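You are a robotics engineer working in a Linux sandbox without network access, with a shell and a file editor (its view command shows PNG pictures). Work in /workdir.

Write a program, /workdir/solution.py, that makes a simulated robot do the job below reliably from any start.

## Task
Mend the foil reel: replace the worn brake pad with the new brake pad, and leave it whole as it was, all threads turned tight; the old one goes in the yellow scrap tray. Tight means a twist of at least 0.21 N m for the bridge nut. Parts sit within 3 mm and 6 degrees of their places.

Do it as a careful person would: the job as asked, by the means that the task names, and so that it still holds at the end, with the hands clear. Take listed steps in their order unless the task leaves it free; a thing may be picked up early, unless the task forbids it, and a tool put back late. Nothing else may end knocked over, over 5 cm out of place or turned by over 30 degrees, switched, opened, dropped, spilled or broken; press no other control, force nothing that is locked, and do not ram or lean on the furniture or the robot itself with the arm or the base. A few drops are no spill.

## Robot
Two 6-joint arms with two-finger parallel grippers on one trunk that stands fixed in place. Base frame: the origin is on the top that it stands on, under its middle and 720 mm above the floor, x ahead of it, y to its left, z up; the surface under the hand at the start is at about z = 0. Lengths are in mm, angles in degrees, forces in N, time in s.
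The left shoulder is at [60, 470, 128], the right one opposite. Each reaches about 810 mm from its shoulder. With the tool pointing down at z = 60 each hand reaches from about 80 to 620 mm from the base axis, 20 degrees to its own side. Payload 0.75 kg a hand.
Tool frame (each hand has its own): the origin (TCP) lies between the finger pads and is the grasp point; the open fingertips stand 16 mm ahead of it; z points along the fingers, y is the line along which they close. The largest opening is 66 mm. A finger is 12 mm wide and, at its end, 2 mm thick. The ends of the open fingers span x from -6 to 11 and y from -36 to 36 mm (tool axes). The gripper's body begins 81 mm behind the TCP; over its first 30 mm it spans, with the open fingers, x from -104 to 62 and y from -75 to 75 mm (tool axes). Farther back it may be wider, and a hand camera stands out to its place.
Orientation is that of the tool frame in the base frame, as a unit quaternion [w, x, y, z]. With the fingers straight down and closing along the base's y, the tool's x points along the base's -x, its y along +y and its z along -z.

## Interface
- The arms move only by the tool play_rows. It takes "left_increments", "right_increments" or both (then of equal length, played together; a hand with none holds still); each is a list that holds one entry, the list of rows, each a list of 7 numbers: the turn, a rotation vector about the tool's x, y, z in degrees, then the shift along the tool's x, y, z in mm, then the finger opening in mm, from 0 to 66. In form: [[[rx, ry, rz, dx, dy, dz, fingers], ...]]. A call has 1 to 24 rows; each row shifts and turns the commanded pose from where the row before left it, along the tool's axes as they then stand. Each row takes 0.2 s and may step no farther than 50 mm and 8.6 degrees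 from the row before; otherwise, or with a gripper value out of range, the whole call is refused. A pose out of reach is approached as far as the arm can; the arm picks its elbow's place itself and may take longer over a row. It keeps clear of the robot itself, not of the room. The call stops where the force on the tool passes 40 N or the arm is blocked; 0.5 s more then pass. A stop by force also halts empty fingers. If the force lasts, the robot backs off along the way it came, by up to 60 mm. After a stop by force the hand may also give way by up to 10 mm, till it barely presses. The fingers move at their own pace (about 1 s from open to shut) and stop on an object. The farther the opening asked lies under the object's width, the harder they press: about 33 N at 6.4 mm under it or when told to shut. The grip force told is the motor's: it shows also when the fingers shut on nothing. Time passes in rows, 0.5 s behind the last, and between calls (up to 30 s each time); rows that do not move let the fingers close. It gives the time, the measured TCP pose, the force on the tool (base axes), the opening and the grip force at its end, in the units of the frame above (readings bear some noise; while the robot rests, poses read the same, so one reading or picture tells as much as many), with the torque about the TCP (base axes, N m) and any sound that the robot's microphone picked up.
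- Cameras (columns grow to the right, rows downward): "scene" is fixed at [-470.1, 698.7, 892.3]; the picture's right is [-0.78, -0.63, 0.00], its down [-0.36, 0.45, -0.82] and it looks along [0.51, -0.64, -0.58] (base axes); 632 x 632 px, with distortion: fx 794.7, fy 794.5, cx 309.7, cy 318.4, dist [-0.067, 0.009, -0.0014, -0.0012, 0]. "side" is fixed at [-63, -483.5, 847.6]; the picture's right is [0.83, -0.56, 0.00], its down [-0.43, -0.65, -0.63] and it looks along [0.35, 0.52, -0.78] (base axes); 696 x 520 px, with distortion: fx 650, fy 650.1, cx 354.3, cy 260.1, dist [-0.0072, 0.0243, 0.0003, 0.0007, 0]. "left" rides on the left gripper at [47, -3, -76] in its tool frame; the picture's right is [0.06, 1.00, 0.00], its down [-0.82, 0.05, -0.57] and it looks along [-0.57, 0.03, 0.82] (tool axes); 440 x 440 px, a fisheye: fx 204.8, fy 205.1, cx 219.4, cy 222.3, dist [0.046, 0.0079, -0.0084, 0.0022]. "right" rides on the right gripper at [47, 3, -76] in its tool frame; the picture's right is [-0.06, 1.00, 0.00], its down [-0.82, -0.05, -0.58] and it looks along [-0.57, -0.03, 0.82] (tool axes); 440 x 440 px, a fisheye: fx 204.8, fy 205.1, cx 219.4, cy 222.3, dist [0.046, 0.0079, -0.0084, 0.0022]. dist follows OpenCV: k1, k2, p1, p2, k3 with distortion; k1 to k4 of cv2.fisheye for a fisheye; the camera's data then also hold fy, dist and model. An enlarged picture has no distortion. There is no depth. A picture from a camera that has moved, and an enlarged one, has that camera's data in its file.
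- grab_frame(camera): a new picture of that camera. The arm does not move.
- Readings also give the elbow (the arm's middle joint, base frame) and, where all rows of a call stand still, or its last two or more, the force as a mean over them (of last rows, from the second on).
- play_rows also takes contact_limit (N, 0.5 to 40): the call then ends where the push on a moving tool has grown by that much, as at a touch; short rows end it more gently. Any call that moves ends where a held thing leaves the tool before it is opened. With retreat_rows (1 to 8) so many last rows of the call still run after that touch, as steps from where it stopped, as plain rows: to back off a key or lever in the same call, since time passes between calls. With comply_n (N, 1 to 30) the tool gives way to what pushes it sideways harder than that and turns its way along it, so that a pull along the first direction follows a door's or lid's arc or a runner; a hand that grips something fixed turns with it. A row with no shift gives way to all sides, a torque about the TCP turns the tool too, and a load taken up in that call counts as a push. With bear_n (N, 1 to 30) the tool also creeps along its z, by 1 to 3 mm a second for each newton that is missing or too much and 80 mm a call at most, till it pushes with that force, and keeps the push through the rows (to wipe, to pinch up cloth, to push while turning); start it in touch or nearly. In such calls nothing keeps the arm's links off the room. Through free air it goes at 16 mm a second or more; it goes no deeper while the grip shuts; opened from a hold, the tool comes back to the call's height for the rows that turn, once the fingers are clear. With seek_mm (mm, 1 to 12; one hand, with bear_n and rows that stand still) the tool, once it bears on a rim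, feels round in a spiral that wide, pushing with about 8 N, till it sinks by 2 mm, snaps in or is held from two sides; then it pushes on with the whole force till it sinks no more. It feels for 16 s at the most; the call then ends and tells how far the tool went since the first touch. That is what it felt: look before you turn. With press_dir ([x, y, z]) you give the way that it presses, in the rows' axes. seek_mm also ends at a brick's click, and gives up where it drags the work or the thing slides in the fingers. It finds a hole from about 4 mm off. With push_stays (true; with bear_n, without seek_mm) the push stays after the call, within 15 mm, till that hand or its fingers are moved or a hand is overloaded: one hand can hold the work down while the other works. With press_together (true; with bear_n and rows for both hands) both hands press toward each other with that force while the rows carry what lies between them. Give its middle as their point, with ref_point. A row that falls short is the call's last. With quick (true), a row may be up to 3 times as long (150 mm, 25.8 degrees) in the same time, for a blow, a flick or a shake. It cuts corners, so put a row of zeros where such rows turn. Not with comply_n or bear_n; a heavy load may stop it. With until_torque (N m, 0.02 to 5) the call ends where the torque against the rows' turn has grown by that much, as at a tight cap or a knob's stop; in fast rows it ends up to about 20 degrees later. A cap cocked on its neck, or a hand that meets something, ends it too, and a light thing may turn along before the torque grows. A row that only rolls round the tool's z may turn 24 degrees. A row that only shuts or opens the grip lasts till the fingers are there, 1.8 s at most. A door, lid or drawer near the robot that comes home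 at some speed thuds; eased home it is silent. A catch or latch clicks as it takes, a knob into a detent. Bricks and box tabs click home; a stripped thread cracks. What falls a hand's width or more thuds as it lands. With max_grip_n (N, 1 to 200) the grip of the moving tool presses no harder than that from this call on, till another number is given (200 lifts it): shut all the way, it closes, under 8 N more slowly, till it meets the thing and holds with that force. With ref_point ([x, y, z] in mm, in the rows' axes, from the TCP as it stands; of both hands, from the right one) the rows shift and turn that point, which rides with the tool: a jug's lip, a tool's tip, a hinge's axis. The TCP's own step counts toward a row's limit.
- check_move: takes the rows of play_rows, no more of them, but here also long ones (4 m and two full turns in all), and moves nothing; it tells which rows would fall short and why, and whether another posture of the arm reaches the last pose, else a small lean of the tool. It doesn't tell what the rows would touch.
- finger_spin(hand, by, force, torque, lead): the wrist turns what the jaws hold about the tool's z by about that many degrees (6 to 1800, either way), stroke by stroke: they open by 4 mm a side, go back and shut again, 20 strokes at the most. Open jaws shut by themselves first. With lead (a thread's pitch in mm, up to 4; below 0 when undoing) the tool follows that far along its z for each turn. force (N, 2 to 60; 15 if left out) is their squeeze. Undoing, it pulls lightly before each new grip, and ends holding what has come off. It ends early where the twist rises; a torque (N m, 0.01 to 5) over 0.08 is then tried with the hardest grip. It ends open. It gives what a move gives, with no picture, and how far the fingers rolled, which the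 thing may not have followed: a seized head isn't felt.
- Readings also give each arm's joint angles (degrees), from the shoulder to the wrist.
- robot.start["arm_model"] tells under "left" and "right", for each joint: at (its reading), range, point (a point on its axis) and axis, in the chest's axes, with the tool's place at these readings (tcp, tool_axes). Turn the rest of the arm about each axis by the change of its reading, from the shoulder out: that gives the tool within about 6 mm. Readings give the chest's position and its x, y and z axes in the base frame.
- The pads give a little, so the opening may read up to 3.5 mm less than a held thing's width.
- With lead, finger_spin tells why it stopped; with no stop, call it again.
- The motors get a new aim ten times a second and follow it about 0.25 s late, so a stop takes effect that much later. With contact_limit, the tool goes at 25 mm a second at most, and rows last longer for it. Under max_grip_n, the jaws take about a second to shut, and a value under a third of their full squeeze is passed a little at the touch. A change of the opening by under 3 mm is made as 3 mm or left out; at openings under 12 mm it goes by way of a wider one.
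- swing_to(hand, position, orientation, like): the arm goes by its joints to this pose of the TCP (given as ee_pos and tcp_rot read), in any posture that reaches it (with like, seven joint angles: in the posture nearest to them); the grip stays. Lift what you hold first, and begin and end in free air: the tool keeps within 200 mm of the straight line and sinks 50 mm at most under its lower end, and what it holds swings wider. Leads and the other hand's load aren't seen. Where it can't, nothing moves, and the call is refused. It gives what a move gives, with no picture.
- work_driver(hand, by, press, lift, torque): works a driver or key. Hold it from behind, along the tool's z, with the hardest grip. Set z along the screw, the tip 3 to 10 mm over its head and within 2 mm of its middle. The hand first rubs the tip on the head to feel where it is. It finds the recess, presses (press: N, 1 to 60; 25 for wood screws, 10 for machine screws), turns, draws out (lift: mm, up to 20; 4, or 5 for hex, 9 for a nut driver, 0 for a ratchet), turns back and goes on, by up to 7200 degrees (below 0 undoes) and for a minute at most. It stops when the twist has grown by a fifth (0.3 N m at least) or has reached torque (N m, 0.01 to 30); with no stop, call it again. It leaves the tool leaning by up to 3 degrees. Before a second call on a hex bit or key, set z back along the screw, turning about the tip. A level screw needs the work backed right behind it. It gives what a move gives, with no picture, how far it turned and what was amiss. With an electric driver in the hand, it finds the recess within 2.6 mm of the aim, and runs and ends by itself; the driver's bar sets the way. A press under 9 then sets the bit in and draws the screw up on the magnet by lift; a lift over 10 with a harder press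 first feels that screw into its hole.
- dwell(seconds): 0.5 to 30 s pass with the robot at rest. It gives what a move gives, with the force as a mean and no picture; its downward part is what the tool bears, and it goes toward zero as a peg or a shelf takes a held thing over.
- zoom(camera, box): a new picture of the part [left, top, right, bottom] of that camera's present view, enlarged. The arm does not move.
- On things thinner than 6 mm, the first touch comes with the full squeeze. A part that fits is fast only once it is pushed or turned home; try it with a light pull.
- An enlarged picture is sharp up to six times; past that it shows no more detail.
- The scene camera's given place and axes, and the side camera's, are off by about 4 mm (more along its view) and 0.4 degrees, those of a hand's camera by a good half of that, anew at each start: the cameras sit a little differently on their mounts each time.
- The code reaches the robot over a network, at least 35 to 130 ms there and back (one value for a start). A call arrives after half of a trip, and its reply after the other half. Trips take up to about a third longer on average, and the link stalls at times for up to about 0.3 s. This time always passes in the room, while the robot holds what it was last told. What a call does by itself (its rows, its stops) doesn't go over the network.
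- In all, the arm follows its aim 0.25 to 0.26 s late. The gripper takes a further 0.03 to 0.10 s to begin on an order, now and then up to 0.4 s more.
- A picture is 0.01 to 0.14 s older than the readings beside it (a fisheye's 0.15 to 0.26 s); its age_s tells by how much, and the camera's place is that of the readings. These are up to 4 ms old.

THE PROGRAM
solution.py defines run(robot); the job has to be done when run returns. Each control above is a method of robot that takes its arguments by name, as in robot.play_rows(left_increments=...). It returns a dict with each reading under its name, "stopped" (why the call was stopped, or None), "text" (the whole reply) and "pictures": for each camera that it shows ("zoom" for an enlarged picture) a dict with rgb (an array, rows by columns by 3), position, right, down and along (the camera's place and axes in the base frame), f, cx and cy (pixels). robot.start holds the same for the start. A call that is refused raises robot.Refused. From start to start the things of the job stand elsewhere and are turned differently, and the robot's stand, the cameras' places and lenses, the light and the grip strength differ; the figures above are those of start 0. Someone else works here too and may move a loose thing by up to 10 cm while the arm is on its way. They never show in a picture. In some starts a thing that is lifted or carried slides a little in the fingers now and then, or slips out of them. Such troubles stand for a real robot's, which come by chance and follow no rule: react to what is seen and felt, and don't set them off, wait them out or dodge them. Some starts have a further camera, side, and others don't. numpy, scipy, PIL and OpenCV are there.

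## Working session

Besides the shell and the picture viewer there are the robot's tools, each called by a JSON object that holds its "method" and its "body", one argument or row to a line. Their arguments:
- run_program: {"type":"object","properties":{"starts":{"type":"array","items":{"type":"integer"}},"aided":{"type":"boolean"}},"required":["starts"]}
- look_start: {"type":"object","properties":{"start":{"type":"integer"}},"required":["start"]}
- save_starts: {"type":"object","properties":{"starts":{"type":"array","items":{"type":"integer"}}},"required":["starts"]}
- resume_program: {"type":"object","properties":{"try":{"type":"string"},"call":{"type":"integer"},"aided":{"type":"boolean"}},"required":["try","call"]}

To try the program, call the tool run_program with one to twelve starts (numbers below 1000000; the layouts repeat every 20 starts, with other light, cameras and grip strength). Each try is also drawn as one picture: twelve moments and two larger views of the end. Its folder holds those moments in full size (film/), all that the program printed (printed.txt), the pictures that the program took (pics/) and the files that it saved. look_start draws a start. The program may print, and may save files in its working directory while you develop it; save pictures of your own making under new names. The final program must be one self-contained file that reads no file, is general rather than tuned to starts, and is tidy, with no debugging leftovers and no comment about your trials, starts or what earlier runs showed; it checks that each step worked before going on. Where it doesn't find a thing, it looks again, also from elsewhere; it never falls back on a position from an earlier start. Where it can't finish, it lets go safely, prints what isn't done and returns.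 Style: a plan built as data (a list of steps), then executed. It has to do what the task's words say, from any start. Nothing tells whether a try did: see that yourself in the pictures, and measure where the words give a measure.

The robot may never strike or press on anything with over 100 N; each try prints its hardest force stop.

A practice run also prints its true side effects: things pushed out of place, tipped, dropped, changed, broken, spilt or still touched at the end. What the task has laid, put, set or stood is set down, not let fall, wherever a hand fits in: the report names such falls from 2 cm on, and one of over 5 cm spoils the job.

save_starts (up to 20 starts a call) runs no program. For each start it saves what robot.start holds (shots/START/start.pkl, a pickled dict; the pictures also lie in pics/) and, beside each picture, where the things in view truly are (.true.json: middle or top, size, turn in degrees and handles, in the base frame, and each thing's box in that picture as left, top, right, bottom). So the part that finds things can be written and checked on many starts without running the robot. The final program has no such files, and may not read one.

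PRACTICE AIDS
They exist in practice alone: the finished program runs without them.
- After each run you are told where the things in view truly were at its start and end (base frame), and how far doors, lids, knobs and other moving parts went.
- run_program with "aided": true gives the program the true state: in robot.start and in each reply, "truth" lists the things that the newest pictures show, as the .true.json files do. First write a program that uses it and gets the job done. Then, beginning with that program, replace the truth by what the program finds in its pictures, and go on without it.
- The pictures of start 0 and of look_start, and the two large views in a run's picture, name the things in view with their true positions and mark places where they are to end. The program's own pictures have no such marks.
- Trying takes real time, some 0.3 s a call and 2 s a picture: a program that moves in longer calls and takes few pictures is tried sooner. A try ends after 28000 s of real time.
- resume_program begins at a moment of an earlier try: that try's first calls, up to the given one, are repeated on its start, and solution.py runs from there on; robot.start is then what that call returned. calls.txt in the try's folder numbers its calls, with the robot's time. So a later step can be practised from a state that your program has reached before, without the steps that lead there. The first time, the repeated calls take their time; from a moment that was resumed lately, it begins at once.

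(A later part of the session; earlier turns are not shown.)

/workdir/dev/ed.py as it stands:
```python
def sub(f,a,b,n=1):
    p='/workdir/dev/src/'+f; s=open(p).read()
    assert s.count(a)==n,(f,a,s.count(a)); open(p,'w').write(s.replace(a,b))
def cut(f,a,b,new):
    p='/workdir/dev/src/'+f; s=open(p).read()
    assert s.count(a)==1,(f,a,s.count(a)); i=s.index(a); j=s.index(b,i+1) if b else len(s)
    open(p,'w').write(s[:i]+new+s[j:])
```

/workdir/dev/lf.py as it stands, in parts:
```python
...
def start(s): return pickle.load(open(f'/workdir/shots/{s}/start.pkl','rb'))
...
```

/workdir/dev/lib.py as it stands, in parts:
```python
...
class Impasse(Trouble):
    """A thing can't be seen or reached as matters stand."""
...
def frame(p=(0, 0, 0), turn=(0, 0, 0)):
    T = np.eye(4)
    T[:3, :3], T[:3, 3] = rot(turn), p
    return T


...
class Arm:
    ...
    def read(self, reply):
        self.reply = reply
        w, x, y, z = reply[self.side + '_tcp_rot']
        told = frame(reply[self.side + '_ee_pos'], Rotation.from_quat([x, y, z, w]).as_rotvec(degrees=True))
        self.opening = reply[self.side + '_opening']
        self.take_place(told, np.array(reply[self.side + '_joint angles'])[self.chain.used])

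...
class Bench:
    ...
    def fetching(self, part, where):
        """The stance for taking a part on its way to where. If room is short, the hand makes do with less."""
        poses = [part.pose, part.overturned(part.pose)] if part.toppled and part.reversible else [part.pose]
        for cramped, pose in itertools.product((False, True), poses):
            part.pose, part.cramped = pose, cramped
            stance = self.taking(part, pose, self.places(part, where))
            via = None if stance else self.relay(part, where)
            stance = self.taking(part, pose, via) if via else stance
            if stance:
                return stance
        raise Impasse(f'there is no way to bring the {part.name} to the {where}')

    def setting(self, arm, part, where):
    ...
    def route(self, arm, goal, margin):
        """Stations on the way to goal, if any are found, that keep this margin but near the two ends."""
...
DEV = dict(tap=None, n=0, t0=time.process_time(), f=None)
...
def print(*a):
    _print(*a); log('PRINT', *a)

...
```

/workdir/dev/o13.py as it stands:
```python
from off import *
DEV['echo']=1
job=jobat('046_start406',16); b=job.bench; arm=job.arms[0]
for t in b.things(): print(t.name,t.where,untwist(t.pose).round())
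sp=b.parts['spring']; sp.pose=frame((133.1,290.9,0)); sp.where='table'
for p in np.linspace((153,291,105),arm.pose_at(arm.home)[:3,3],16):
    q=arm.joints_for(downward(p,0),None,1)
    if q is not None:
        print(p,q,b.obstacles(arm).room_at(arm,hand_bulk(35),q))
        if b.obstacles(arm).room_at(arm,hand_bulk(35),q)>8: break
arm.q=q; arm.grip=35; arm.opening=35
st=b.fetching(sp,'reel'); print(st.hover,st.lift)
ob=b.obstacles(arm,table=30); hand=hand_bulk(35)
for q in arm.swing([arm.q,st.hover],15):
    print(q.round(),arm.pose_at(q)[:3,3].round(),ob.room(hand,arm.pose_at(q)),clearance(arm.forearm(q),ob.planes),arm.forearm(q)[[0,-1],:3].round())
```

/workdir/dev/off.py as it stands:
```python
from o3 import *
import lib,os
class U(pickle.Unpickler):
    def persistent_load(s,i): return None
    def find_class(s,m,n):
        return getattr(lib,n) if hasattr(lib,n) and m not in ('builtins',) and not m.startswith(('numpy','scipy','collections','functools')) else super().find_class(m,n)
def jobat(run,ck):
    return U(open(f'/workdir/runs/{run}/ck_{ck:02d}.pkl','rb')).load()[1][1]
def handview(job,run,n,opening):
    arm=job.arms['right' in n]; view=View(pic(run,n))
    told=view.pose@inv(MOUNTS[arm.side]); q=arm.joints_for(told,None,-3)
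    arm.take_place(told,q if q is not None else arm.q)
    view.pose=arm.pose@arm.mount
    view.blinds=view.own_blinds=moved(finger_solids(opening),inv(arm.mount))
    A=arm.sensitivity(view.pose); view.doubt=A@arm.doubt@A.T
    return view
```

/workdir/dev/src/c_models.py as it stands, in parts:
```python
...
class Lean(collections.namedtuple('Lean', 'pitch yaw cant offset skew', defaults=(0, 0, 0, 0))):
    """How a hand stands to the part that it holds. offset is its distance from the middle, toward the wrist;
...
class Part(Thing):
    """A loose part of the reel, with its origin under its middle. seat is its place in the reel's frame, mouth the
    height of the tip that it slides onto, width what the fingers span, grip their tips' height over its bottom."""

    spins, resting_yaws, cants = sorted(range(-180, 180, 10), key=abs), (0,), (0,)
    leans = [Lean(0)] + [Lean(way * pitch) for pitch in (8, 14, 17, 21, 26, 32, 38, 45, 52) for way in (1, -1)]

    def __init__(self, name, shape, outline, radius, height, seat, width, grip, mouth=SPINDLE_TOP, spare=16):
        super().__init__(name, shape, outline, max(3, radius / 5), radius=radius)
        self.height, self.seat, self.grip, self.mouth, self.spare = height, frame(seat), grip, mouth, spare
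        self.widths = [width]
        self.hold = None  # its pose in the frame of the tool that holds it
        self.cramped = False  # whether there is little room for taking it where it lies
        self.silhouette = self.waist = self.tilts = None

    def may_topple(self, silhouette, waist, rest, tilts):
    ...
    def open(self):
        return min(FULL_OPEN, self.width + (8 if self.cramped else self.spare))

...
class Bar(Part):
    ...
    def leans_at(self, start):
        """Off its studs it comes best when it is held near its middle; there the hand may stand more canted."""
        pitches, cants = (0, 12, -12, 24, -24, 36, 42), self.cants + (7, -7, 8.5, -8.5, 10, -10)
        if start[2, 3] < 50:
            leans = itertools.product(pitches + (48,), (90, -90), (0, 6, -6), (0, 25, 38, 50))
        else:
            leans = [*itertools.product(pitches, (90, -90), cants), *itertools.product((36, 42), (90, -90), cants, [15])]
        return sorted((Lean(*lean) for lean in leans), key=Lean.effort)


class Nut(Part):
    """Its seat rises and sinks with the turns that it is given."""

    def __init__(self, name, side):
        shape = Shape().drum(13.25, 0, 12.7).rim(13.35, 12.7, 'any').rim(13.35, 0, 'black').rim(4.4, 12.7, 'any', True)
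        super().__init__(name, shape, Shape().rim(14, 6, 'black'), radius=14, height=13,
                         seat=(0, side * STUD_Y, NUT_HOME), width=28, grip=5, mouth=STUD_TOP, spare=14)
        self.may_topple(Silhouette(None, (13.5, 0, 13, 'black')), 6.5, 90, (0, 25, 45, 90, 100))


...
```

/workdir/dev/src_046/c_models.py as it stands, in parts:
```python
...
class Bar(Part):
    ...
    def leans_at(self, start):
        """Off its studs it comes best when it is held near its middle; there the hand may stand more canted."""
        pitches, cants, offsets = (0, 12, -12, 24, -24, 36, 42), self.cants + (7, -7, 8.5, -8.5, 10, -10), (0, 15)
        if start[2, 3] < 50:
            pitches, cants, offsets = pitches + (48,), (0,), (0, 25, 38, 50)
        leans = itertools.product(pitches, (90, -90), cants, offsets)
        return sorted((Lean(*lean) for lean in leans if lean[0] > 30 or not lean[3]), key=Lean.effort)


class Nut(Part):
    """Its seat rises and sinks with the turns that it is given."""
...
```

```bash
cd /workdir/dev; python - <<'E'
from ed import *
cut('c_models.py',"        pitches, cants = (0, 12, -12","class Nut(Part)",'''        pitches, cants, offsets = (0, 12, -12, 24, -24, 36, 42), self.cants + (7, -7, 8.5, -8.5, 10, -10), (0, 15)
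        if start[2, 3] < 50:
            pitches, cants, offsets = pitches + (48,), (0, 6, -6) if self.cramped else (0,), (0, 25, 38, 50)
        leans = [Lean(*lean) for lean in itertools.product(pitches, (90, -90), cants, offsets)]
        return sorted((lean for lean in leans if lean.pitch > 30 or not lean.offset or self.cramped), key=Lean.effort)


''')
sub('e_plan.py',"""                return stance
        raise Impasse(""","""                return stance
        part.cramped = False
        raise Impasse(""")
E
awk 'length>120 && !/#D$/' src/*.py; python build.py lib; python -m pyflakes lib.py 2>/dev/null | head
(timeout 200 python mc2.py 4 bar 2 1 7 > /tmp/a.txt & timeout 200 python tp.py 0 15 > /tmp/b.txt; wait); cat /tmp/a.txt; grep "bar\|total\|FAIL" /tmp/b.txt; python o13.py | tail -2
```

```text
2 bridge_bar ok [268.  68.   0.] 18 l c32.8 yaw   90 pitch  42 roll  0 at(268,68,-0) 1.9s
2 bridge_bar ok [229. -59.   0.] 34 r c32.5 yaw  -90 pitch  42 roll  0 at(229,-59,0) 0.6s
2 bridge_bar ok [249. -36.   0.] 37 r c39.5 yaw  -90 pitch  36 roll  0 at(249,-36,0) 0.6s
2 bridge_bar ok [267. -41.   0.] 19 l c61.6 yaw   90 pitch  36 roll -6 at(268,-41,0) 2.6s
1 bridge_bar ok [427. 288.  60.] 26 l c 8.1 yaw  -30 pitch -12 roll  0 at(427,288,60) 2.5s
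1 bridge_bar ok [353. 387.  60.] 85 l c 4.2 yaw  -30 pitch   0 roll  0 at(353,387,60) 0.7s
1 bridge_bar ok [379. 285.  60.] 17 l c11.3 yaw  -30 pitch -24 roll  0 at(379,285,60) 0.8s
1 bridge_bar ok [360. 371.  60.] 75 l c 4.2 yaw  -30 pitch   0 roll  0 at(360,371,60) 0.9s
7 bridge_bar ok [315. 332. -90.] 61 l c 4.3 yaw -180 pitch   0 roll  0 at(315,332,-90) 0.2s
7 bridge_bar ok [420. 288. -90.] 69 l c17.3 yaw   -0 pitch -12 roll  0 at(420,288,-90) 0.7s
7 bridge_bar ok [329. 243. -90.] 25 l c14.5 yaw   -0 pitch -12 roll  0 at(329,243,-90) 0.4s
7 bridge_bar relay [418. 241. -90.] 22 l c33.2 yaw -180 pitch  42 roll  0 at(418,241,-90) 1.9s
 0 bring bridge bar table     take r c10.0 yaw   90 pitch   0 roll  0 at(280,-50,-0) r18 (0, 90, 0, 0, 0) | put r c 2.0 yaw   -0 pitch   0 roll  0 at(360,-360,-90) r20 cant0 q0 20.0 0.6s
 0 bring bridge bar reel      take r c 2.0 yaw   -0 pitch   0 roll  0 at(360,-360,-90) r28 (0, 90, 0, 0, 0) | put r c 0.0 yaw   90 pitch   0 roll  0 at(280,-50,-0) r19 cant0 q0 62.4 0.3s
0 total 15s
15 bring bridge bar table     take l c28.0 yaw   90 pitch  42 roll  0 at(130,50,-0) r35 (42, 90, 0, 15, 0) | put l c 0.1 yaw   60 pitch  42 roll  0 at(280,380,-30) r26 cant0 q0 -9.3 7.0s
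15 bring bridge bar reel      take l c19.6 yaw   60 pitch  42 roll  0 at(280,380,-30) r27 (42, 90, 0, 25, 0) | put l c 2.7 yaw   90 pitch  42 roll  0 at(130,50,-0) r25 cant0 q0 74.4 1.1s
15 total 26s
spring table [219. 300.  -1.   0.  -0.  -0.]
PRINT spring table [219.0 300.0 -1.0 0.0 -0.0 -0.0]
Traceback (most recent call last):
  File "/workdir/dev/o13.py", line 9, in <module>
    print(p,q,b.obstacles(arm).room_at(arm,hand_bulk(35),q))
              ~~~~~~~~~~~^^^^^
  File "/workdir/dev/lib.py", line 1178, in obstacles
    return Bulk([(room, np.eye(4), 0)] + self.shapes(but))
                                         ~~~~~~~~~~~^^^^^
  File "/workdir/dev/lib.py", line 1168, in shapes
    return [(self.stand if thing is self.reel else thing.shape, thing.pose, self.margin(thing))
                                                                            ~~~~~~~~~~~^^^^^^^
  File "/workdir/dev/lib.py", line 1164, in margin
    return 2 if any(part.cramped for part in self.parts.values()) else 10
                ~~~^^^^^^^^^^^^^^^^^^^^^^^^^^^^^^^^^^^^^^^^^^^^^^
  File "/workdir/dev/lib.py", line 1164, in <genexpr>
    return 2 if any(part.cramped for part in self.parts.values()) else 10
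                    ^^^^^^^^^^^^
AttributeError: 'Part' object has no attribute 'cramped'
```

```bash
cd /workdir/dev; python - <<'E'
from ed import *
sub('c_models.py',"        self.cramped = False  # whether there is little room for taking it where it lies\n","")
sub('c_models.py',"""(8, 14, 17, 21, 26, 32, 38, 45, 52) for way in (1, -1)]
""","""(8, 14, 17, 21, 26, 32, 38, 45, 52) for way in (1, -1)]
    cramped = False  # whether there is little room for taking it where it lies
""")
E
python build.py lib; ls ../runs/046_start406/pics/*left.png | tail -3; cat > o13.py <<'E'
from off import *
from builtins import print
import glob
DEV['echo']=1
run='046_start406'; job=jobat(run,16); b=job.bench; arm=job.arms[0]
n=os.path.basename(sorted(glob.glob(f'/workdir/runs/{run}/pics/*left.png'))[-1])[:-4]
handview(job,run,n,35); print(n,arm.q)
sp=b.parts['spring']; sp.pose=frame((133.1,290.9,0)); sp.where='table'
arm.grip=35; arm.opening=35
st=b.fetching(sp,'reel'); print(st.hover,st.lift)
for side in (595,603):
    lib.TO_THE_SIDE=side
    print([b.route(arm,st.hover,m) is not None for m in (14,8,4)])
E
python o13.py; cp -r src src_047; python build.py; cat ../solution.py
```

```text
../runs/046_start406/pics/485_left.png
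../runs/046_start406/pics/489_left.png
../runs/046_start406/pics/492_left.png
492_left [ 64.62 -27.59 140.47   0.68  66.63  65.47]
[ 70.03 -26.57 143.47   1.09  63.54  60.36] 70.0
[False, True, True]
[True, True, True]
import sys; sys.path.insert(0,'/workdir/dev')
from lib import run
```

{"method": "run_program", "body": {
  "starts": [412,413,414,415,416,417,418,419,420,421,422,423]
}}

```text
start 412: the program ran to its end; ended at 1112 s after 719 calls; force stops 0; side effects: none; picture: runs/047_start412/film.png
truly, at the start (base frame, mm): new brake pad middle [509.0, 40.0, 5.0], turned 89.0 degrees; reel hub middle [380.0, 50.0, 54.0], turned -90.0 degrees; narrow foil roll middle [380.0, 50.0, 57.0], turned -90.0 degrees; reel flange middle [380.0, 50.0, 89.0], turned -90.0 degrees; bridge bar middle [380.0, 50.0, 117.0], turned -90.0 degrees; bridge nut middle [380.0, 130.0, 129.0], turned -90.0 degrees; bridge nut middle [380.0, -30.0, 129.0], turned -90.0 degrees; yellow scrap tray top [346.0, -207.0, 4.0], turned -53.0 degrees; yellow scrap tray middle [346.0, -207.0, 14.0], turned -53.0 degrees; leaflet middle [656.0, 53.0, 133.0], turned -87.0 degrees
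truly, at the end (base frame, mm): new brake pad middle [380.0, 50.0, 23.0], turned 120.0 degrees; reel hub middle [380.0, 50.0, 54.0], turned 152.0 degrees; narrow foil roll middle [380.0, 49.0, 57.0], turned -90.0 degrees; reel flange middle [380.0, 50.0, 89.0], turned -90.0 degrees; bridge bar middle [381.0, 50.0, 117.0], turned -90.0 degrees; bridge nut middle [380.0, 130.0, 128.0], turned -104.0 degrees; bridge nut middle [380.0, -30.0, 128.0], turned 159.0 degrees; worn brake pad middle [343.0, -207.0, 9.0], turned 106.0 degrees; yellow scrap tray top [346.0, -207.0, 4.0], turned -53.0 degrees; yellow scrap tray middle [346.0, -207.0, 14.0], turned -53.0 degrees
bring spring reel: the spring is not where it was
bring bridge bar reel: the bridge bar sticks
the left nut is tight at 0.38 N m
the right nut is tight at 0.46 N m
The reel is mended. cpu 89

start 413: the program ran to its end; ended at 1005 s after 647 calls; force stops 0; side effects: none; picture: runs/047_start413/film.png
truly, at the start (base frame, mm): new brake pad middle [163.0, 259.0, 5.0], turned -61.0 degrees; reel hub middle [180.0, 50.0, 54.0], turned -90.0 degrees; narrow foil roll middle [180.0, 50.0, 57.0], turned -90.0 degrees; reel flange middle [180.0, 50.0, 89.0], turned -90.0 degrees; brake spring middle [180.0, 50.0, 104.0], turned -90.0 degrees; bridge bar middle [180.0, 50.0, 117.0], turned -90.0 degrees; bridge nut middle [180.0, 130.0, 129.0], turned -90.0 degrees; bridge nut middle [180.0, -30.0, 129.0], turned -90.0 degrees; worn brake pad middle [180.0, 50.0, 23.0], turned -90.0 degrees; yellow scrap tray top [112.0, -161.0, 4.0], turned -83.0 degrees
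truly, at the end (base frame, mm): new brake pad middle [180.0, 50.0, 23.0], turned -62.0 degrees; reel hub middle [180.0, 50.0, 54.0], turned -84.0 degrees; narrow foil roll middle [181.0, 51.0, 57.0], turned -90.0 degrees; reel flange middle [180.0, 51.0, 89.0], turned -93.0 degrees; brake spring middle [180.0, 50.0, 104.0], turned -90.0 degrees; bridge bar middle [179.0, 49.0, 117.0], turned -90.0 degrees; bridge nut middle [180.0, 130.0, 128.0], turned 11.0 degrees; bridge nut middle [180.0, -30.0, 128.0], turned -105.0 degrees; worn brake pad middle [112.0, -160.0, 9.0], turned -83.0 degrees; yellow scrap tray top [112.0, -161.0, 4.0], turned -83.0 degrees; yellow scrap tray middle [112.0, -161.0, 14.0], turned -83.0 degrees; leaflet middle [431.0, -54.0, 133.0], turned -97.0 degrees
bring hub reel: the hub is not where it was
the left nut is tight at 0.37 N m
the right nut is tight at 0.35 N m
The reel is mended. cpu 66

start 414: the program ran to its end; ended at 1070 s after 656 calls; force stops 0; side effects: none; picture: runs/047_start414/film.png
truly, at the start (base frame, mm): new brake pad middle [291.0, -18.0, 5.0], turned 24.0 degrees; reel hub middle [180.0, 0.0, 54.0], turned -90.0 degrees; narrow foil roll middle [180.0, 0.0, 57.0], turned -90.0 degrees; reel flange middle [180.0, 0.0, 89.0], turned -90.0 degrees; brake spring middle [180.0, 0.0, 104.0], turned -90.0 degrees; bridge bar middle [180.0, 0.0, 117.0], turned -90.0 degrees; bridge nut middle [180.0, 80.0, 129.0], turned -90.0 degrees; bridge nut middle [180.0, -80.0, 129.0], turned -90.0 degrees; worn brake pad middle [180.0, 0.0, 23.0], turned -90.0 degrees; yellow scrap tray top [240.0, -247.0, 4.0], turned -111.0 degrees; leaflet middle [441.0, -3.0, 133.0], turned -90.0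 degrees; yellow scrap tray middle [240.0, -247.0, 14.0], turned -111.0 degrees
truly, at the end (base frame, mm): new brake pad middle [180.0, 0.0, 23.0], turned -57.0 degrees; reel hub middle [180.0, 0.0, 54.0], turned -94.0 degrees; narrow foil roll middle [180.0, -1.0, 57.0], turned -89.0 degrees; reel flange middle [180.0, 1.0, 89.0], turned -90.0 degrees; brake spring middle [180.0, 1.0, 104.0], turned -90.0 degrees; bridge bar middle [181.0, -1.0, 117.0], turned -90.0 degrees; bridge nut middle [180.0, 80.0, 128.0], turned -57.0 degrees; bridge nut middle [180.0, -80.0, 128.0], turned -130.0 degrees; worn brake pad middle [239.0, -247.0, 9.0], turned -110.0 degrees; yellow scrap tray top [240.0, -246.0, 4.0], turned -111.0 degrees; yellow scrap tray middle [240.0, -246.0, 14.0], turned -111.0 degrees
bring hub reel: the hub is not where it was
the left nut is tight at 0.44 N m
the right nut is tight at 0.44 N m
The reel is mended. cpu 67

start 415: the program ran to its end; ended at 1666 s after 799 calls; force stops 0; side effects: none; picture: runs/047_start415/film.png
truly, at the start (base frame, mm): new brake pad middle [39.0, 197.0, 5.0], turned -27.0 degrees; reel hub middle [130.0, 50.0, 54.0], turned -90.0 degrees; narrow foil roll middle [130.0, 50.0, 57.0], turned -90.0 degrees; reel flange middle [130.0, 50.0, 89.0], turned -90.0 degrees; bridge bar middle [130.0, 50.0, 117.0], turned -90.0 degrees; bridge nut middle [130.0, 130.0, 129.0], turned -90.0 degrees; bridge nut middle [130.0, -30.0, 129.0], turned -90.0 degrees; worn brake pad middle [130.0, 50.0, 23.0], turned -90.0 degrees; yellow scrap tray top [58.0, -145.0, 4.0], turned -115.0 degrees; leaflet middle [361.0, 33.0, 133.0], turned -77.0 degrees
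truly, at the end (base frame, mm): new brake pad middle [131.0, 50.0, 23.0], turned -17.0 degrees; reel hub middle [130.0, 50.0, 54.0], turned -38.0 degrees; narrow foil roll middle [130.0, 51.0, 57.0], turned -91.0 degrees; reel flange middle [130.0, 50.0, 89.0], turned -91.0 degrees; brake spring middle [130.0, 51.0, 104.0], turned -93.0 degrees; bridge bar middle [130.0, 49.0, 117.0], turned -90.0 degrees; bridge nut middle [130.0, 130.0, 128.0], turned -120.0 degrees; bridge nut middle [130.0, -30.0, 128.0], turned -131.0 degrees; worn brake pad middle [55.0, -146.0, 9.0], turned -115.0 degrees; yellow scrap tray top [57.0, -145.0, 4.0], turned -116.0 degrees; yellow scrap tray middle [57.0, -145.0, 14.0], turned -116.0 degrees; leaflet middle [361.0, 33.0, 133.0], turned -77.0 degrees
the left nut is tight at 0.45 N m
the right nut is tight at 0.46 N m
The reel is mended. cpu 84

start 416: the program ran to its end; ended at 1083 s after 690 calls; force stops 0; side effects: none; picture: runs/047_start416/film.png
truly, at the start (base frame, mm): new brake pad middle [194.0, 254.0, 5.0], turned -7.0 degrees; reel hub middle [180.0, 50.0, 54.0], turned -90.0 degrees; narrow foil roll middle [180.0, 50.0, 57.0], turned -90.0 degrees; reel flange middle [180.0, 50.0, 89.0], turned -90.0 degrees; brake spring middle [180.0, 50.0, 104.0], turned -90.0 degrees; bridge bar middle [180.0, 50.0, 117.0], turned -90.0 degrees; bridge nut middle [180.0, 130.0, 129.0], turned -90.0 degrees; bridge nut middle [180.0, -30.0, 129.0], turned -90.0 degrees; worn brake pad middle [180.0, 50.0, 23.0], turned -90.0 degrees; yellow scrap tray top [135.0, -164.0, 4.0], turned -95.0 degrees; leaflet middle [410.0, 82.0, 133.0], turned -83.0 degrees
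truly, at the end (base frame, mm): new brake pad middle [180.0, 49.0, 23.0], turned 22.0 degrees; reel hub middle [180.0, 50.0, 54.0], turned -90.0 degrees; narrow foil roll middle [180.0, 50.0, 57.0], turned -88.0 degrees; reel flange middle [180.0, 50.0, 89.0], turned -85.0 degrees; brake spring middle [180.0, 49.0, 104.0], turned -94.0 degrees; bridge bar middle [181.0, 51.0, 117.0], turned -90.0 degrees; bridge nut middle [180.0, 130.0, 128.0], turned -71.0 degrees; bridge nut middle [180.0, -30.0, 128.0], turned -126.0 degrees; worn brake pad middle [133.0, -160.0, 9.0], turned -95.0 degrees; yellow scrap tray top [135.0, -161.0, 4.0], turned -95.0 degrees; yellow scrap tray middle [135.0, -161.0, 14.0], turned -95.0 degrees; leaflet middle [410.0, 82.0, 133.0], turned -83.0 degrees
bring hub table: the left arm was stopped in row 6 (left hand): the held thing left the tool
bring bridge bar reel: the bridge bar is not where it was
the left nut is tight at 0.48 N m
the right nut is tight at 0.38 N m
The reel is mended. cpu 72

start 417: the program ran to its end; ended at 1414 s after 768 calls; force stops 0; side effects: none; picture: runs/047_start417/film.png
truly, at the start (base frame, mm): new brake pad middle [191.0, 138.0, 5.0], turned -93.0 degrees; reel hub middle [180.0, -50.0, 54.0], turned -90.0 degrees; narrow foil roll middle [180.0, -50.0, 57.0], turned -90.0 degrees; reel flange middle [180.0, -50.0, 89.0], turned -90.0 degrees; brake spring middle [180.0, -50.0, 104.0], turned -90.0 degrees; bridge bar middle [180.0, -50.0, 117.0], turned -90.0 degrees; bridge nut middle [180.0, 30.0, 129.0], turned -90.0 degrees; bridge nut middle [180.0, -130.0, 129.0], turned -90.0 degrees; worn brake pad middle [180.0, -50.0, 23.0], turned -90.0 degrees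; yellow scrap tray top [63.0, -271.0, 4.0], turned -50.0 degrees; leaflet middle [416.0, -134.0, 133.0], turned -74.0 degrees; yellow scrap tray middle [63.0, -271.0, 14.0], turned -50.0 degrees
truly, at the end (base frame, mm): new brake pad middle [180.0, -50.0, 23.0], turned -93.0 degrees; reel hub middle [180.0, -51.0, 54.0], turned -91.0 degrees; narrow foil roll middle [180.0, -51.0, 57.0], turned -87.0 degrees; reel flange middle [180.0, -50.0, 89.0], turned -80.0 degrees; brake spring middle [180.0, -51.0, 104.0], turned -7.0 degrees; bridge bar middle [180.0, -51.0, 117.0], turned -90.0 degrees; bridge nut middle [180.0, 30.0, 128.0], turned -123.0 degrees; bridge nut middle [180.0, -130.0, 128.0], turned 178.0 degrees; worn brake pad middle [62.0, -271.0, 9.0], turned -59.0 degrees; yellow scrap tray top [63.0, -271.0, 4.0], turned -50.0 degrees; yellow scrap tray middle [63.0, -271.0, 14.0], turned -50.0 degrees; leaflet middle [416.0, -134.0, 133.0], turned -74.0 degrees
the left nut is tight at 0.41 N m
the right nut is tight at 0.35 N m
The reel is mended. cpu 72

start 418: the program ran to its end; ended at 1043 s after 653 calls; force stops 0; side effects: none; picture: runs/047_start418/film.png
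truly, at the start (base frame, mm): new brake pad middle [282.0, -5.0, 5.0], turned 79.0 degrees; reel hub middle [180.0, 0.0, 54.0], turned -90.0 degrees; narrow foil roll middle [180.0, 0.0, 57.0], turned -90.0 degrees; reel flange middle [180.0, 0.0, 89.0], turned -90.0 degrees; brake spring middle [180.0, 0.0, 104.0], turned -90.0 degrees; bridge bar middle [180.0, 0.0, 117.0], turned -90.0 degrees; bridge nut middle [180.0, 80.0, 129.0], turned -90.0 degrees; bridge nut middle [180.0, -80.0, 129.0], turned -90.0 degrees; worn brake pad middle [180.0, 0.0, 23.0], turned -90.0 degrees; yellow scrap tray top [44.0, -140.0, 4.0], turned -108.0 degrees; leaflet middle [428.0, 41.0, 133.0], turned -89.0 degrees; yellow scrap tray middle [44.0, -140.0, 14.0], turned -108.0 degrees
truly, at the end (base frame, mm): new brake pad middle [180.0, 0.0, 23.0], turned -11.0 degrees; reel hub middle [180.0, 0.0, 54.0], turned -90.0 degrees; narrow foil roll middle [179.0, 0.0, 57.0], turned -90.0 degrees; reel flange middle [179.0, 0.0, 89.0], turned -89.0 degrees; brake spring middle [180.0, 0.0, 104.0], turned -89.0 degrees; bridge bar middle [180.0, 0.0, 117.0], turned -90.0 degrees; bridge nut middle [180.0, 80.0, 128.0], turned -63.0 degrees; bridge nut middle [180.0, -80.0, 128.0], turned 146.0 degrees; worn brake pad middle [44.0, -140.0, 9.0], turned -108.0 degrees; yellow scrap tray top [44.0, -136.0, 4.0], turned -108.0 degrees; yellow scrap tray middle [44.0, -136.0, 14.0], turned -108.0 degrees; leaflet middle [428.0, 41.0, 133.0], turned -89.0 degrees
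the left nut is tight at 0.39 N m
the right nut is tight at 0.44 N m
The reel is mended. cpu 65

start 419: the program ran to its end; ended at 1753 s after 862 calls; force stops 0; side effects: none; picture: runs/047_start419/film.png
truly, at the start (base frame, mm): new brake pad middle [172.0, 193.0, 5.0], turned -96.0 degrees; reel hub middle [130.0, 0.0, 54.0], turned -90.0 degrees; narrow foil roll middle [130.0, 0.0, 57.0], turned -90.0 degrees; reel flange middle [130.0, 0.0, 89.0], turned -90.0 degrees; brake spring middle [130.0, 0.0, 104.0], turned -90.0 degrees; bridge bar middle [130.0, 0.0, 117.0], turned -90.0 degrees; bridge nut middle [130.0, 80.0, 129.0], turned -90.0 degrees; bridge nut middle [130.0, -80.0, 129.0], turned -90.0 degrees; worn brake pad middle [130.0, 0.0, 23.0], turned -90.0 degrees; yellow scrap tray top [49.0, -178.0, 4.0], turned -101.0 degrees; leaflet middle [335.0, -86.0, 133.0], turned -83.0 degrees; yellow scrap tray middle [49.0, -178.0, 14.0], turned -101.0 degrees
truly, at the end (base frame, mm): new brake pad middle [130.0, 0.0, 23.0], turned -96.0 degrees; reel hub middle [130.0, 0.0, 54.0], turned -88.0 degrees; narrow foil roll middle [130.0, -1.0, 57.0], turned -89.0 degrees; reel flange middle [130.0, 0.0, 89.0], turned -88.0 degrees; brake spring middle [130.0, 0.0, 104.0], turned -87.0 degrees; bridge bar middle [130.0, 0.0, 117.0], turned -90.0 degrees; bridge nut middle [130.0, 80.0, 128.0], turned -141.0 degrees; bridge nut middle [130.0, -80.0, 128.0], turned -118.0 degrees; worn brake pad middle [48.0, -179.0, 9.0], turned -100.0 degrees; yellow scrap tray top [49.0, -174.0, 4.0], turned -102.0 degrees; leaflet middle [335.0, -86.0, 133.0], turned -83.0 degrees; yellow scrap tray middle [49.0, -174.0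, 14.0], turned -102.0 degrees
bring left nut reel: the left nut is not where it was
the left nut is tight at 0.43 N m
the right nut is tight at 0.28 N m
The reel is mended. cpu 87

start 420: the program ran to its end; ended at 1095 s after 671 calls; force stops 0; side effects: none; picture: runs/047_start420/film.png
truly, at the start (base frame, mm): new brake pad middle [307.0, 183.0, 5.0], turned 70.0 degrees; reel hub middle [280.0, -50.0, 54.0], turned -90.0 degrees; narrow foil roll middle [280.0, -50.0, 57.0], turned -90.0 degrees; reel flange middle [280.0, -50.0, 89.0], turned -90.0 degrees; brake spring middle [280.0, -50.0, 104.0], turned -90.0 degrees; bridge bar middle [280.0, -50.0, 117.0], turned -90.0 degrees; bridge nut middle [280.0, 30.0, 129.0], turned -90.0 degrees; bridge nut middle [280.0, -130.0, 129.0], turned -90.0 degrees; worn brake pad middle [280.0, -50.0, 23.0], turned -90.0 degrees; yellow scrap tray top [162.0, -169.0, 4.0], turned -60.0 degrees; yellow scrap tray middle [162.0, -169.0, 14.0], turned -60.0 degrees; leaflet middle [505.0, -58.0, 133.0], turned -86.0 degrees
truly, at the end (base frame, mm): new brake pad middle [280.0, -51.0, 23.0], turned 70.0 degrees; reel hub middle [280.0, -50.0, 54.0], turned -92.0 degrees; narrow foil roll middle [280.0, -51.0, 57.0], turned -89.0 degrees; reel flange middle [280.0, -50.0, 89.0], turned -10.0 degrees; brake spring middle [280.0, -49.0, 104.0], turned -91.0 degrees; bridge bar middle [280.0, -49.0, 117.0], turned -90.0 degrees; bridge nut middle [280.0, 30.0, 128.0], turned -63.0 degrees; bridge nut middle [280.0, -130.0, 128.0], turned 161.0 degrees; worn brake pad middle [162.0, -168.0, 9.0], turned 120.0 degrees; yellow scrap tray top [162.0, -169.0, 4.0], turned -60.0 degrees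; yellow scrap tray middle [162.0, -169.0, 14.0], turned -60.0 degrees; leaflet middle [505.0, -58.0, 133.0], turned -86.0 degrees
the left nut is tight at 0.41 N m
the right nut is tight at 0.44 N m
The reel is mended. cpu 68

start 421: the program ran to its end; ended at 1221 s after 723 calls; force stops 0; side effects: none; picture: runs/047_start421/film.png
truly, at the start (base frame, mm): new brake pad middle [183.0, 218.0, 5.0], turned -61.0 degrees; reel hub middle [180.0, 50.0, 54.0], turned -90.0 degrees; narrow foil roll middle [180.0, 50.0, 57.0], turned -90.0 degrees; reel flange middle [180.0, 50.0, 89.0], turned -90.0 degrees; bridge bar middle [180.0, 50.0, 117.0], turned -90.0 degrees; bridge nut middle [180.0, 130.0, 129.0], turned -90.0 degrees; bridge nut middle [180.0, -30.0, 129.0], turned -90.0 degrees; worn brake pad middle [180.0, 50.0, 23.0], turned -90.0 degrees; yellow scrap tray top [148.0, -190.0, 4.0], turned -98.0 degrees; leaflet middle [367.0, 10.0, 133.0], turned -96.0 degrees; yellow scrap tray middle [148.0, -190.0, 14.0], turned -98.0 degrees
truly, at the end (base frame, mm): new brake pad middle [180.0, 50.0, 23.0], turned 0.0 degrees; reel hub middle [180.0, 50.0, 54.0], turned -90.0 degrees; narrow foil roll middle [179.0, 50.0, 57.0], turned -91.0 degrees; reel flange middle [180.0, 50.0, 89.0], turned -110.0 degrees; bridge bar middle [179.0, 51.0, 117.0], turned -90.0 degrees; bridge nut middle [180.0, 130.0, 128.0], turned -71.0 degrees; bridge nut middle [180.0, -30.0, 128.0], turned -115.0 degrees; worn brake pad middle [150.0, -191.0, 9.0], turned -98.0 degrees; yellow scrap tray top [148.0, -190.0, 4.0], turned -98.0 degrees; yellow scrap tray middle [148.0, -190.0, 14.0], turned -98.0 degrees; leaflet middle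 [367.0, 10.0, 133.0], turned -96.0 degrees
the left nut is tight at 0.36 N m
the right nut is tight at 0.37 N m
The reel is mended. cpu 71

start 422: the program ran to its end; ended at 1723 s after 881 calls; force stops 0; side effects: none; picture: runs/047_start422/film.png
truly, at the start (base frame, mm): new brake pad middle [170.0, 214.0, 5.0], turned 61.0 degrees; reel hub middle [130.0, 0.0, 54.0], turned -90.0 degrees; narrow foil roll middle [130.0, 0.0, 57.0], turned -90.0 degrees; reel flange middle [130.0, 0.0, 89.0], turned -90.0 degrees; bridge bar middle [130.0, 0.0, 117.0], turned -90.0 degrees; bridge nut middle [130.0, 80.0, 129.0], turned -90.0 degrees; bridge nut middle [130.0, -80.0, 129.0], turned -90.0 degrees; worn brake pad middle [130.0, 0.0, 23.0], turned -90.0 degrees; yellow scrap tray top [122.0, -198.0, 4.0], turned -162.0 degrees; leaflet middle [397.0, -55.0, 133.0], turned -90.0 degrees; yellow scrap tray middle [122.0, -198.0, 14.0], turned -162.0 degrees
truly, at the end (base frame, mm): new brake pad middle [130.0, -1.0, 23.0], turned 60.0 degrees; reel hub middle [130.0, 0.0, 54.0], turned -79.0 degrees; narrow foil roll middle [131.0, -1.0, 57.0], turned -64.0 degrees; reel flange middle [130.0, 0.0, 89.0], turned -89.0 degrees; brake spring middle [130.0, -1.0, 104.0], turned -90.0 degrees; bridge bar middle [130.0, 0.0, 117.0], turned -90.0 degrees; bridge nut middle [130.0, 80.0, 128.0], turned -159.0 degrees; bridge nut middle [130.0, -80.0, 128.0], turned -116.0 degrees; worn brake pad middle [124.0, -198.0, 9.0], turned -163.0 degrees; yellow scrap tray top [122.0, -197.0, 4.0], turned -162.0 degrees; yellow scrap tray middle [122.0, -197.0, 14.0], turned -162.0 degrees; leaflet middle [397.0, -55.0, 133.0], turned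 -90.0 degrees
bring hub table: the right arm was stopped in row 5 (right hand): the held thing left the tool
the left nut is tight at 0.43 N m
the right nut is tight at 0.38 N m
The reel is mended. cpu 84

start 423: the program ran to its end; ended at 1043 s after 619 calls; force stops 0; side effects: none; picture: runs/047_start423/film.png
truly, at the start (base frame, mm): new brake pad middle [143.0, 225.0, 5.0], turned 41.0 degrees; reel hub middle [280.0, 50.0, 54.0], turned -90.0 degrees; narrow foil roll middle [280.0, 50.0, 57.0], turned -90.0 degrees; reel flange middle [280.0, 50.0, 89.0], turned -90.0 degrees; brake spring middle [280.0, 50.0, 104.0], turned -90.0 degrees; bridge bar middle [280.0, 50.0, 117.0], turned -90.0 degrees; bridge nut middle [280.0, 130.0, 129.0], turned -90.0 degrees; bridge nut middle [280.0, -30.0, 129.0], turned -90.0 degrees; worn brake pad middle [280.0, 50.0, 23.0], turned -90.0 degrees; yellow scrap tray top [332.0, -200.0, 4.0], turned -104.0 degrees; leaflet middle [494.0, 121.0, 133.0], turned -101.0 degrees; yellow scrap tray middle [332.0, -200.0, 14.0], turned -104.0 degrees
truly, at the end (base frame, mm): new brake pad middle [280.0, 50.0, 23.0], turned -140.0 degrees; reel hub middle [280.0, 50.0, 54.0], turned -96.0 degrees; narrow foil roll middle [281.0, 50.0, 57.0], turned -90.0 degrees; reel flange middle [280.0, 50.0, 89.0], turned -91.0 degrees; brake spring middle [280.0, 49.0, 104.0], turned -93.0 degrees; bridge bar middle [280.0, 50.0, 117.0], turned -90.0 degrees; bridge nut middle [280.0, 130.0, 128.0], turned -64.0 degrees; bridge nut middle [280.0, -30.0, 128.0], turned 160.0 degrees; worn brake pad middle [330.0, -200.0, 9.0], turned -104.0 degrees; yellow scrap tray top [333.0, -200.0, 4.0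], turned -104.0 degrees; yellow scrap tray middle [333.0, -200.0, 14.0], turned -104.0 degrees; leaflet middle [494.0, 121.0, 133.0], turned -101.0 degrees
the left nut is tight at 0.29 N m
the right nut is tight at 0.39 N m
The reel is mended. cpu 69
```

```bash
cd /workdir; grep -n -B14 -A22 "PRINT bring bridge bar reel: the bridge bar sticks" runs/047_start412/log.txt | cut -c1-170; grep -h "tip spring" runs/047_start412/log.txt runs/047_start421/log.txt; grep -B8 "tight at 0.2" runs/047_start419/log.txt runs/047_start423/log.txt | cut -c1-190
```

```text
278-#509 load bridge bar [-0.1 0.3 -0.6 0.1 0.0 -0.1] [237.4 142.1 66.3 0.3 0.5 179.7]  sup 0.78 n 134
279-#509 put bridge bar reel left 1.78 0 [379.1 47.5 112.0 0.0 0.0 -0.3] 89.85 [52.9 38.5 43.5 -1.6 98.9 141.6]
280-#509 way 14 2 1 [2, 1] [36.3, 11.0]
281-#512 learn left [-0.0 0.4 -0.3 0.1 0.1 0.0] sup 0.76 n 175
282-#512 load bridge bar [-0.0 0.3 0.4 -0.3 -0.0 0.1] [379.7 49.0 143.2 0.2 0.5 0.2]  sup 0.82 n 135
283-#514 learn left [0.1 0.3 -0.1 0.1 0.1 -0.0] sup 0.74 n 170
284-#514 load bridge bar [0.0 0.0 -0.0 0.0 -0.0 0.0] [381.6 47.5 137.3 -0.2 -0.0 -0.0]  sup 0.82 n 134
285-#518 mouth (0, 0) [0.1 0.5 2.8 0.4 0.0 -0.1] 
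286-#519 enter 6.50 0 [0.5 -0.4 -0.1 -0.0 -0.4 -0.1] [4.7, -4.3, -1.5] 
287-#520 enter 6.50 3 [0.5 -0.1 -3.3 -0.1 -0.4 -0.1] [10.2, -12.2, 1.9] 
288-#521 learn left [-0.1 -0.1 0.1 0.1 0.1 -0.0] sup 0.71 n 191
289-#521 load bridge bar [0.0 0.5 -0.5 0.6 -0.0 -0.0] [379.4 47.5 131.8 0.3 -0.4 -0.3]  sup 0.80 n 134
290-#522 sink 112.00 3 [0.6 0.2 6.1 -0.4 -0.5 -0.1] [7.9, -8.0, 5.2]
291-#523 sink 112.00 8 [0.6 0.3 6.1 -0.8 -0.9 -0.0] [-3.6, 4.4, 8.2]
292:#523 PRINT bring bridge bar reel: the bridge bar sticks
293-#525 put bridge bar reel left 21.87 0 [379.1 47.5 112.0 0.0 0.0 -0.3] 89.82 [52.8 38.9 42.9 -1.4 99.2 141.5]
294-#527 learn left [0.0 0.1 -0.2 0.0 0.0 0.0] sup 0.79 n 151
295-#527 load bridge bar [-0.1 -0.3 0.6 0.4 -0.0 -0.0] [379.5 46.4 155.3 -0.2 -0.5 -0.4]  sup 0.80 n 134
296-#529 learn left [-0.1 0.0 -0.3 0.1 0.1 -0.0] sup 0.74 n 185
297-#529 load bridge bar [0.0 0.1 -0.2 0.1 -0.0 0.0] [378.3 45.8 138.5 -0.1 0.0 -0.3]  sup 0.80 n 135
298-#531 mouth (0, 0) [-0.2 -0.1 3.1 0.1 0.0 -0.1] 
299-#532 enter 6.50 0 [0.3 0.4 -4.8 0.0 -0.1 0.0] [9.1, -14.1, 1.3] 
300-#533 learn left [-0.2 -0.3 0.1 0.0 0.1 0.0] sup 0.71 n 191
301-#533 load bridge bar [0.0 0.0 -0.0 0.1 -0.1 -0.0] [379.2 47.8 130.7 -0.1 -0.1 -0.2]  sup 0.79 n 135
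302-#534 sink 112.00 3 [0.2 0.7 0.3 -0.1 -0.1 0.1] [9.0, -13.7, 1.6]
303-#537 learn left [0.0 0.2 -0.3 0.0 0.1 -0.1] sup 0.65 n 362
304-#537 tip bridge bar [0.1 -0.4 0.2 0.1 0.2 0.0]  sup 0.83 n 123
305-#537 ===== 18 ('bring', 'left nut', 'reel') t 825.40 726.30 cpu 84.10
306-#537 take left nut left 0.00 0 0.00 0.44 [35.9 12.4 101.0 -1.5 68.1 34.6]
307-#538 way 14 2 1 [2, 1] [31.8, 29.9]
308-#540 sight left nut [0.5 -0.3 0.0 -0.2 -0.0 0.0] [379.9 239.6 1.7 -0.2 0.4 0.0]  sup 0.81 n 72
309-#542 sight left nut [0.0 0.2 -0.3 0.3 -0.5 0.0] [379.9 239.8 1.4 0.1 -0.1 0.0]  sup 0.75 n 72
310-#547 at [-0.2 -1.0 1.1 0.1 0.0 -0.0]
311-#548 clamp left nut 26.60 26.50
312-#550 load left nut [-0.2 0.0 -1.5 0.0 -0.8 0.0] [380.4 239.4 67.4 -0.1 -1.0 -0.1]  sup 0.76 n 66
313-#550 put left nut reel left 0.00 0 [379.4 127.5 129.5 0.0 0.0 -0.3] -0.25 [46.7 23.3 67.5 -1.0 90.9 45.3]
314-#550 way 14 1 1 [2, 1] [29.5, 15.5]
#495 tip spring [0.2 0.1 0.8 1.6 0.4 0.0]  sup 0.78 n 54
#526 tip spring [0.0 0.5 1.0 -0.9 -0.1 0.0]  sup 0.84 n 41
runs/047_start419/log.txt-#843 turn -130 True -129.74 122.29 [-0.2 0.5 -0.4 -0.0 -0.1 -0.0] 26.90 0.14 [3.8, 10.5, -0.4] 
runs/047_start419/log.txt-#846 clamp right nut 26.70 33.00
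runs/047_start419/log.txt-#847 turn -130 False -94.14 122.00 [0.5 -0.4 -0.2 -0.2 -0.0 0.0] 26.60 -0.27 [-2.2, -4.3, -4.4] 
runs/047_start419/log.txt-#854 clamp right nut 26.90 27.70
runs/047_start419/log.txt-#855 turn -4 True -3.68 122.00 [-0.5 0.4 -2.2 -0.3 0.3 -0.0] 27.00 0.38 [2.8, 9.8, 0.3] 
runs/047_start419/log.txt-#856 turn -4 True -3.52 122.00 [-0.7 0.3 -2.2 0.2 0.2 0.0] 27.00 0.38 [4.0, 11.3, -0.5] 
runs/047_start419/log.txt-#857 turn -4 True -3.55 122.00 [-1.3 0.6 -2.2 -0.1 0.4 -0.0] 27.00 0.36 [2.4, 10.6, -0.4] 
runs/047_start419/log.txt-#858 turn -4 True -3.61 122.00 [-2.2 0.4 -2.0 0.1 0.4 0.0] 26.90 0.23 [2.9, 12.3, 0.2] 
runs/047_start419/log.txt:#858 PRINT the right nut is tight at 0.28 N m
--
runs/047_start423/log.txt-#512 clamp left nut 26.70 26.30
runs/047_start423/log.txt-#513 turn -330 True -329.46 122.64 [-0.1 0.7 2.1 -0.1 -0.2 -0.0] 26.50 0.10 [2.0, -2.6, -0.5] 
runs/047_start423/log.txt-#517 clamp left nut 26.50 32.60
runs/047_start423/log.txt-#519 turn -330 False -193.20 122.00 [0.0 1.0 0.8 0.2 -0.3 0.0] 26.40 -0.23 [2.0, -3.1, 3.2] 
runs/047_start423/log.txt-#526 clamp left nut 26.90 32.80
runs/047_start423/log.txt-#527 turn -4 True -3.23 122.00 [0.6 -0.2 1.3 -0.2 -0.1 0.0] 26.90 0.37 [1.8, -4.5, 0.1] 
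runs/047_start423/log.txt-#528 turn -4 True -4.10 122.00 [0.9 -0.4 1.3 -0.4 -0.3 0.0] 26.90 0.31 [3.4, -6.8, 0.5] 
runs/047_start423/log.txt-#529 turn -4 True -4.17 122.00 [1.1 -0.6 1.3 -0.4 -0.2 0.0] 26.70 0.22 [1.3, -3.8, 0.7] 
runs/047_start423/log.txt:#529 PRINT the left nut is tight at 0.29 N m
```

View /workdir/runs/047_start412/film.png

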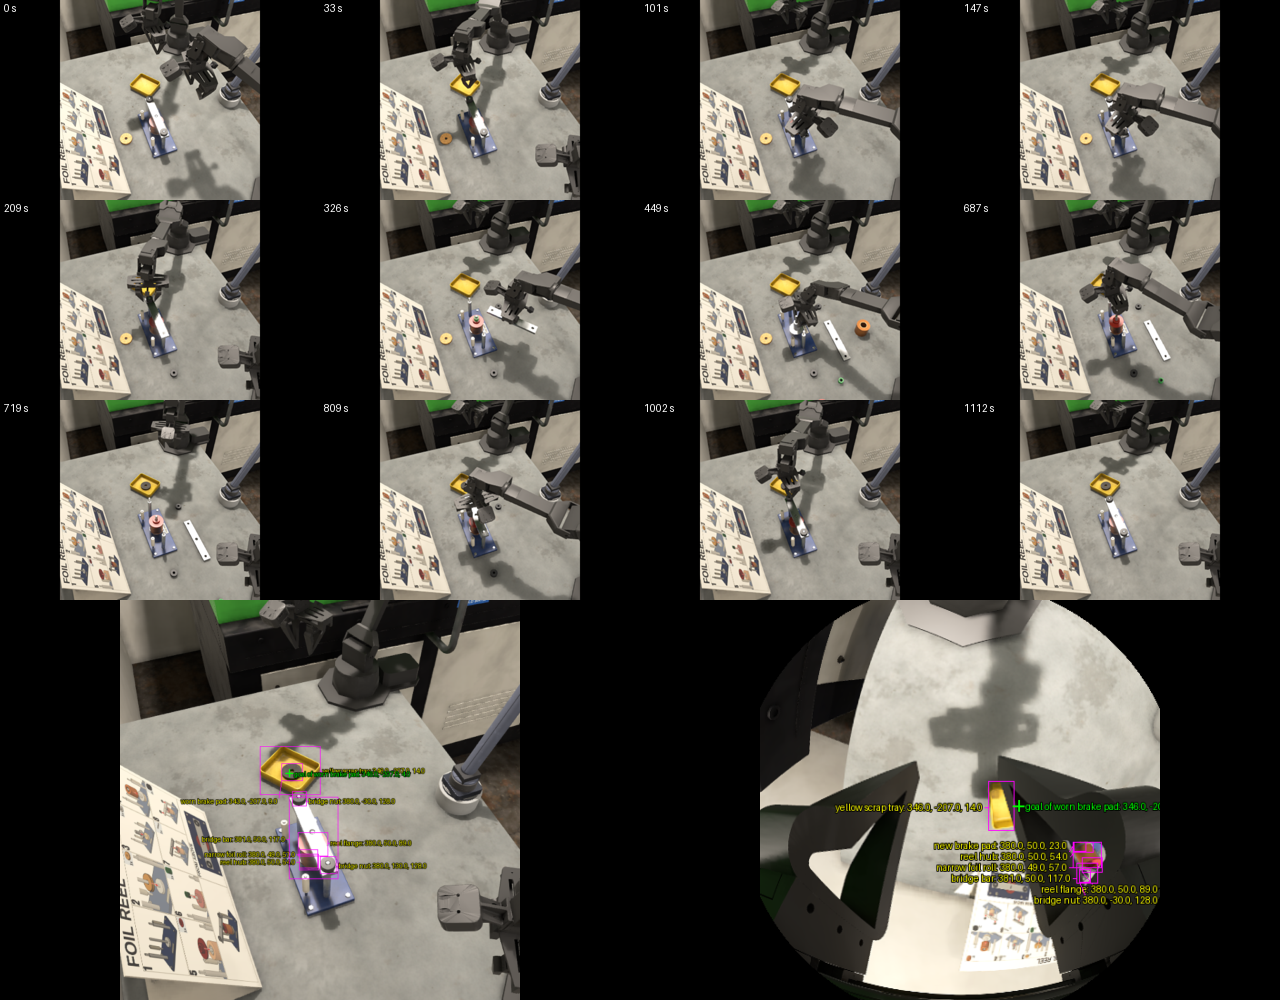

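```bash
cd /workdir/dev; cat build.py; python build.py final; cd ..; wc -l solution.py; awk 'length>120' solution.py | head; grep -n "#D\|log(\|note(\|trace(\|truly\b.*(\|keep(\|open(\|pickle\|DEV\|import " solution.py; python - <<'E'
import ast,builtins,collections
src=open('/workdir/solution.py').read(); t=ast.parse(src)
names=collections.Counter(); attrs=collections.Counter(); stores=collections.Counter()
for n in ast.walk(t):
    if isinstance(n,ast.Name) and isinstance(n.ctx,ast.Load): names[n.id]+=1
    if isinstance(n,ast.Attribute): (attrs if isinstance(n.ctx,ast.Load) else stores)[n.attr]+=1
    if isinstance(n,ast.Constant) and isinstance(n.value,str): attrs[n.value]+=1
defs=[n.name for n in ast.walk(t) if isinstance(n,(ast.FunctionDef,ast.ClassDef))]
print('unused defs',[d for d in defs if not names[d] and not attrs[d] and not d.startswith('__')])
print('unused attrs',[a for a in stores if not attrs[a]])
top=[x.id for n in t.body if isinstance(n,ast.Assign) for x in ast.walk(n) if isinstance(x,ast.Name) and isinstance(x.ctx,ast.Store)]
print('unused consts',[c for c in top if not names[c]])
bound=set(defs)|set(dir(builtins))|{n.id for n in ast.walk(t) if isinstance(n,ast.Name) and not isinstance(n.ctx,ast.Load)}|{n.arg for n in ast.walk(t) if isinstance(n,ast.arg)}|{(a.asname or a.name) for n in ast.walk(t) if isinstance(n,(ast.Import,ast.ImportFrom)) for a in n.names}|{n.name for n in ast.walk(t) if isinstance(n,ast.ExceptHandler)}
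print('undefined',[n for n in names if n not in bound])
for f in ast.walk(t):
    if isinstance(f,ast.FunctionDef):
        st={n.id for n in ast.walk(f) if isinstance(n,ast.Name) and isinstance(n.ctx,ast.Store)}|{a.arg for a in f.args.args}; ld={n.id for n in ast.walk(f) if isinstance(n,ast.Name) and isinstance(n.ctx,ast.Load)}
        u=st-ld-{'_','self'}
        if u: print(f.name,u)
E
```

```text
"""build.py [final] [resume=PATH] [stop=N] [patch=CODE]"""
import glob,sys,re
src=''.join(open(f).read() for f in sorted(glob.glob('/workdir/dev/src/*.py')))
o=dict(a.split('=',1) for a in sys.argv[1:] if '=' in a)
dev=src+open('/workdir/dev/tail.py').read()+f"\nRESUME={o.get('resume')!r}\nSTOP={o.get('stop')}\nPATCH={o.get('patch','')!r}\n"
open('/workdir/dev/lib.py','w').write(dev)
if 'final' in sys.argv:
    open('/workdir/solution.py','w').write(''.join(l for l in src.splitlines(True) if not l.rstrip().endswith('#D')))
elif 'lib' not in sys.argv:
    open('/workdir/solution.py','w').write("import sys; sys.path.insert(0,'/workdir/dev')\nfrom lib import run\n")
1941 solution.py
7:import collections
8:import contextlib
9:import functools
10:import itertools
11:import time
13:import cv2
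14:import numpy as np
15:from scipy.spatial import ConvexHull
16:from scipy.spatial.transform import Rotation
676:    def open(self):
unused defs ['pixels']
unused attrs []
unused consts ['FINE']
undefined []
```

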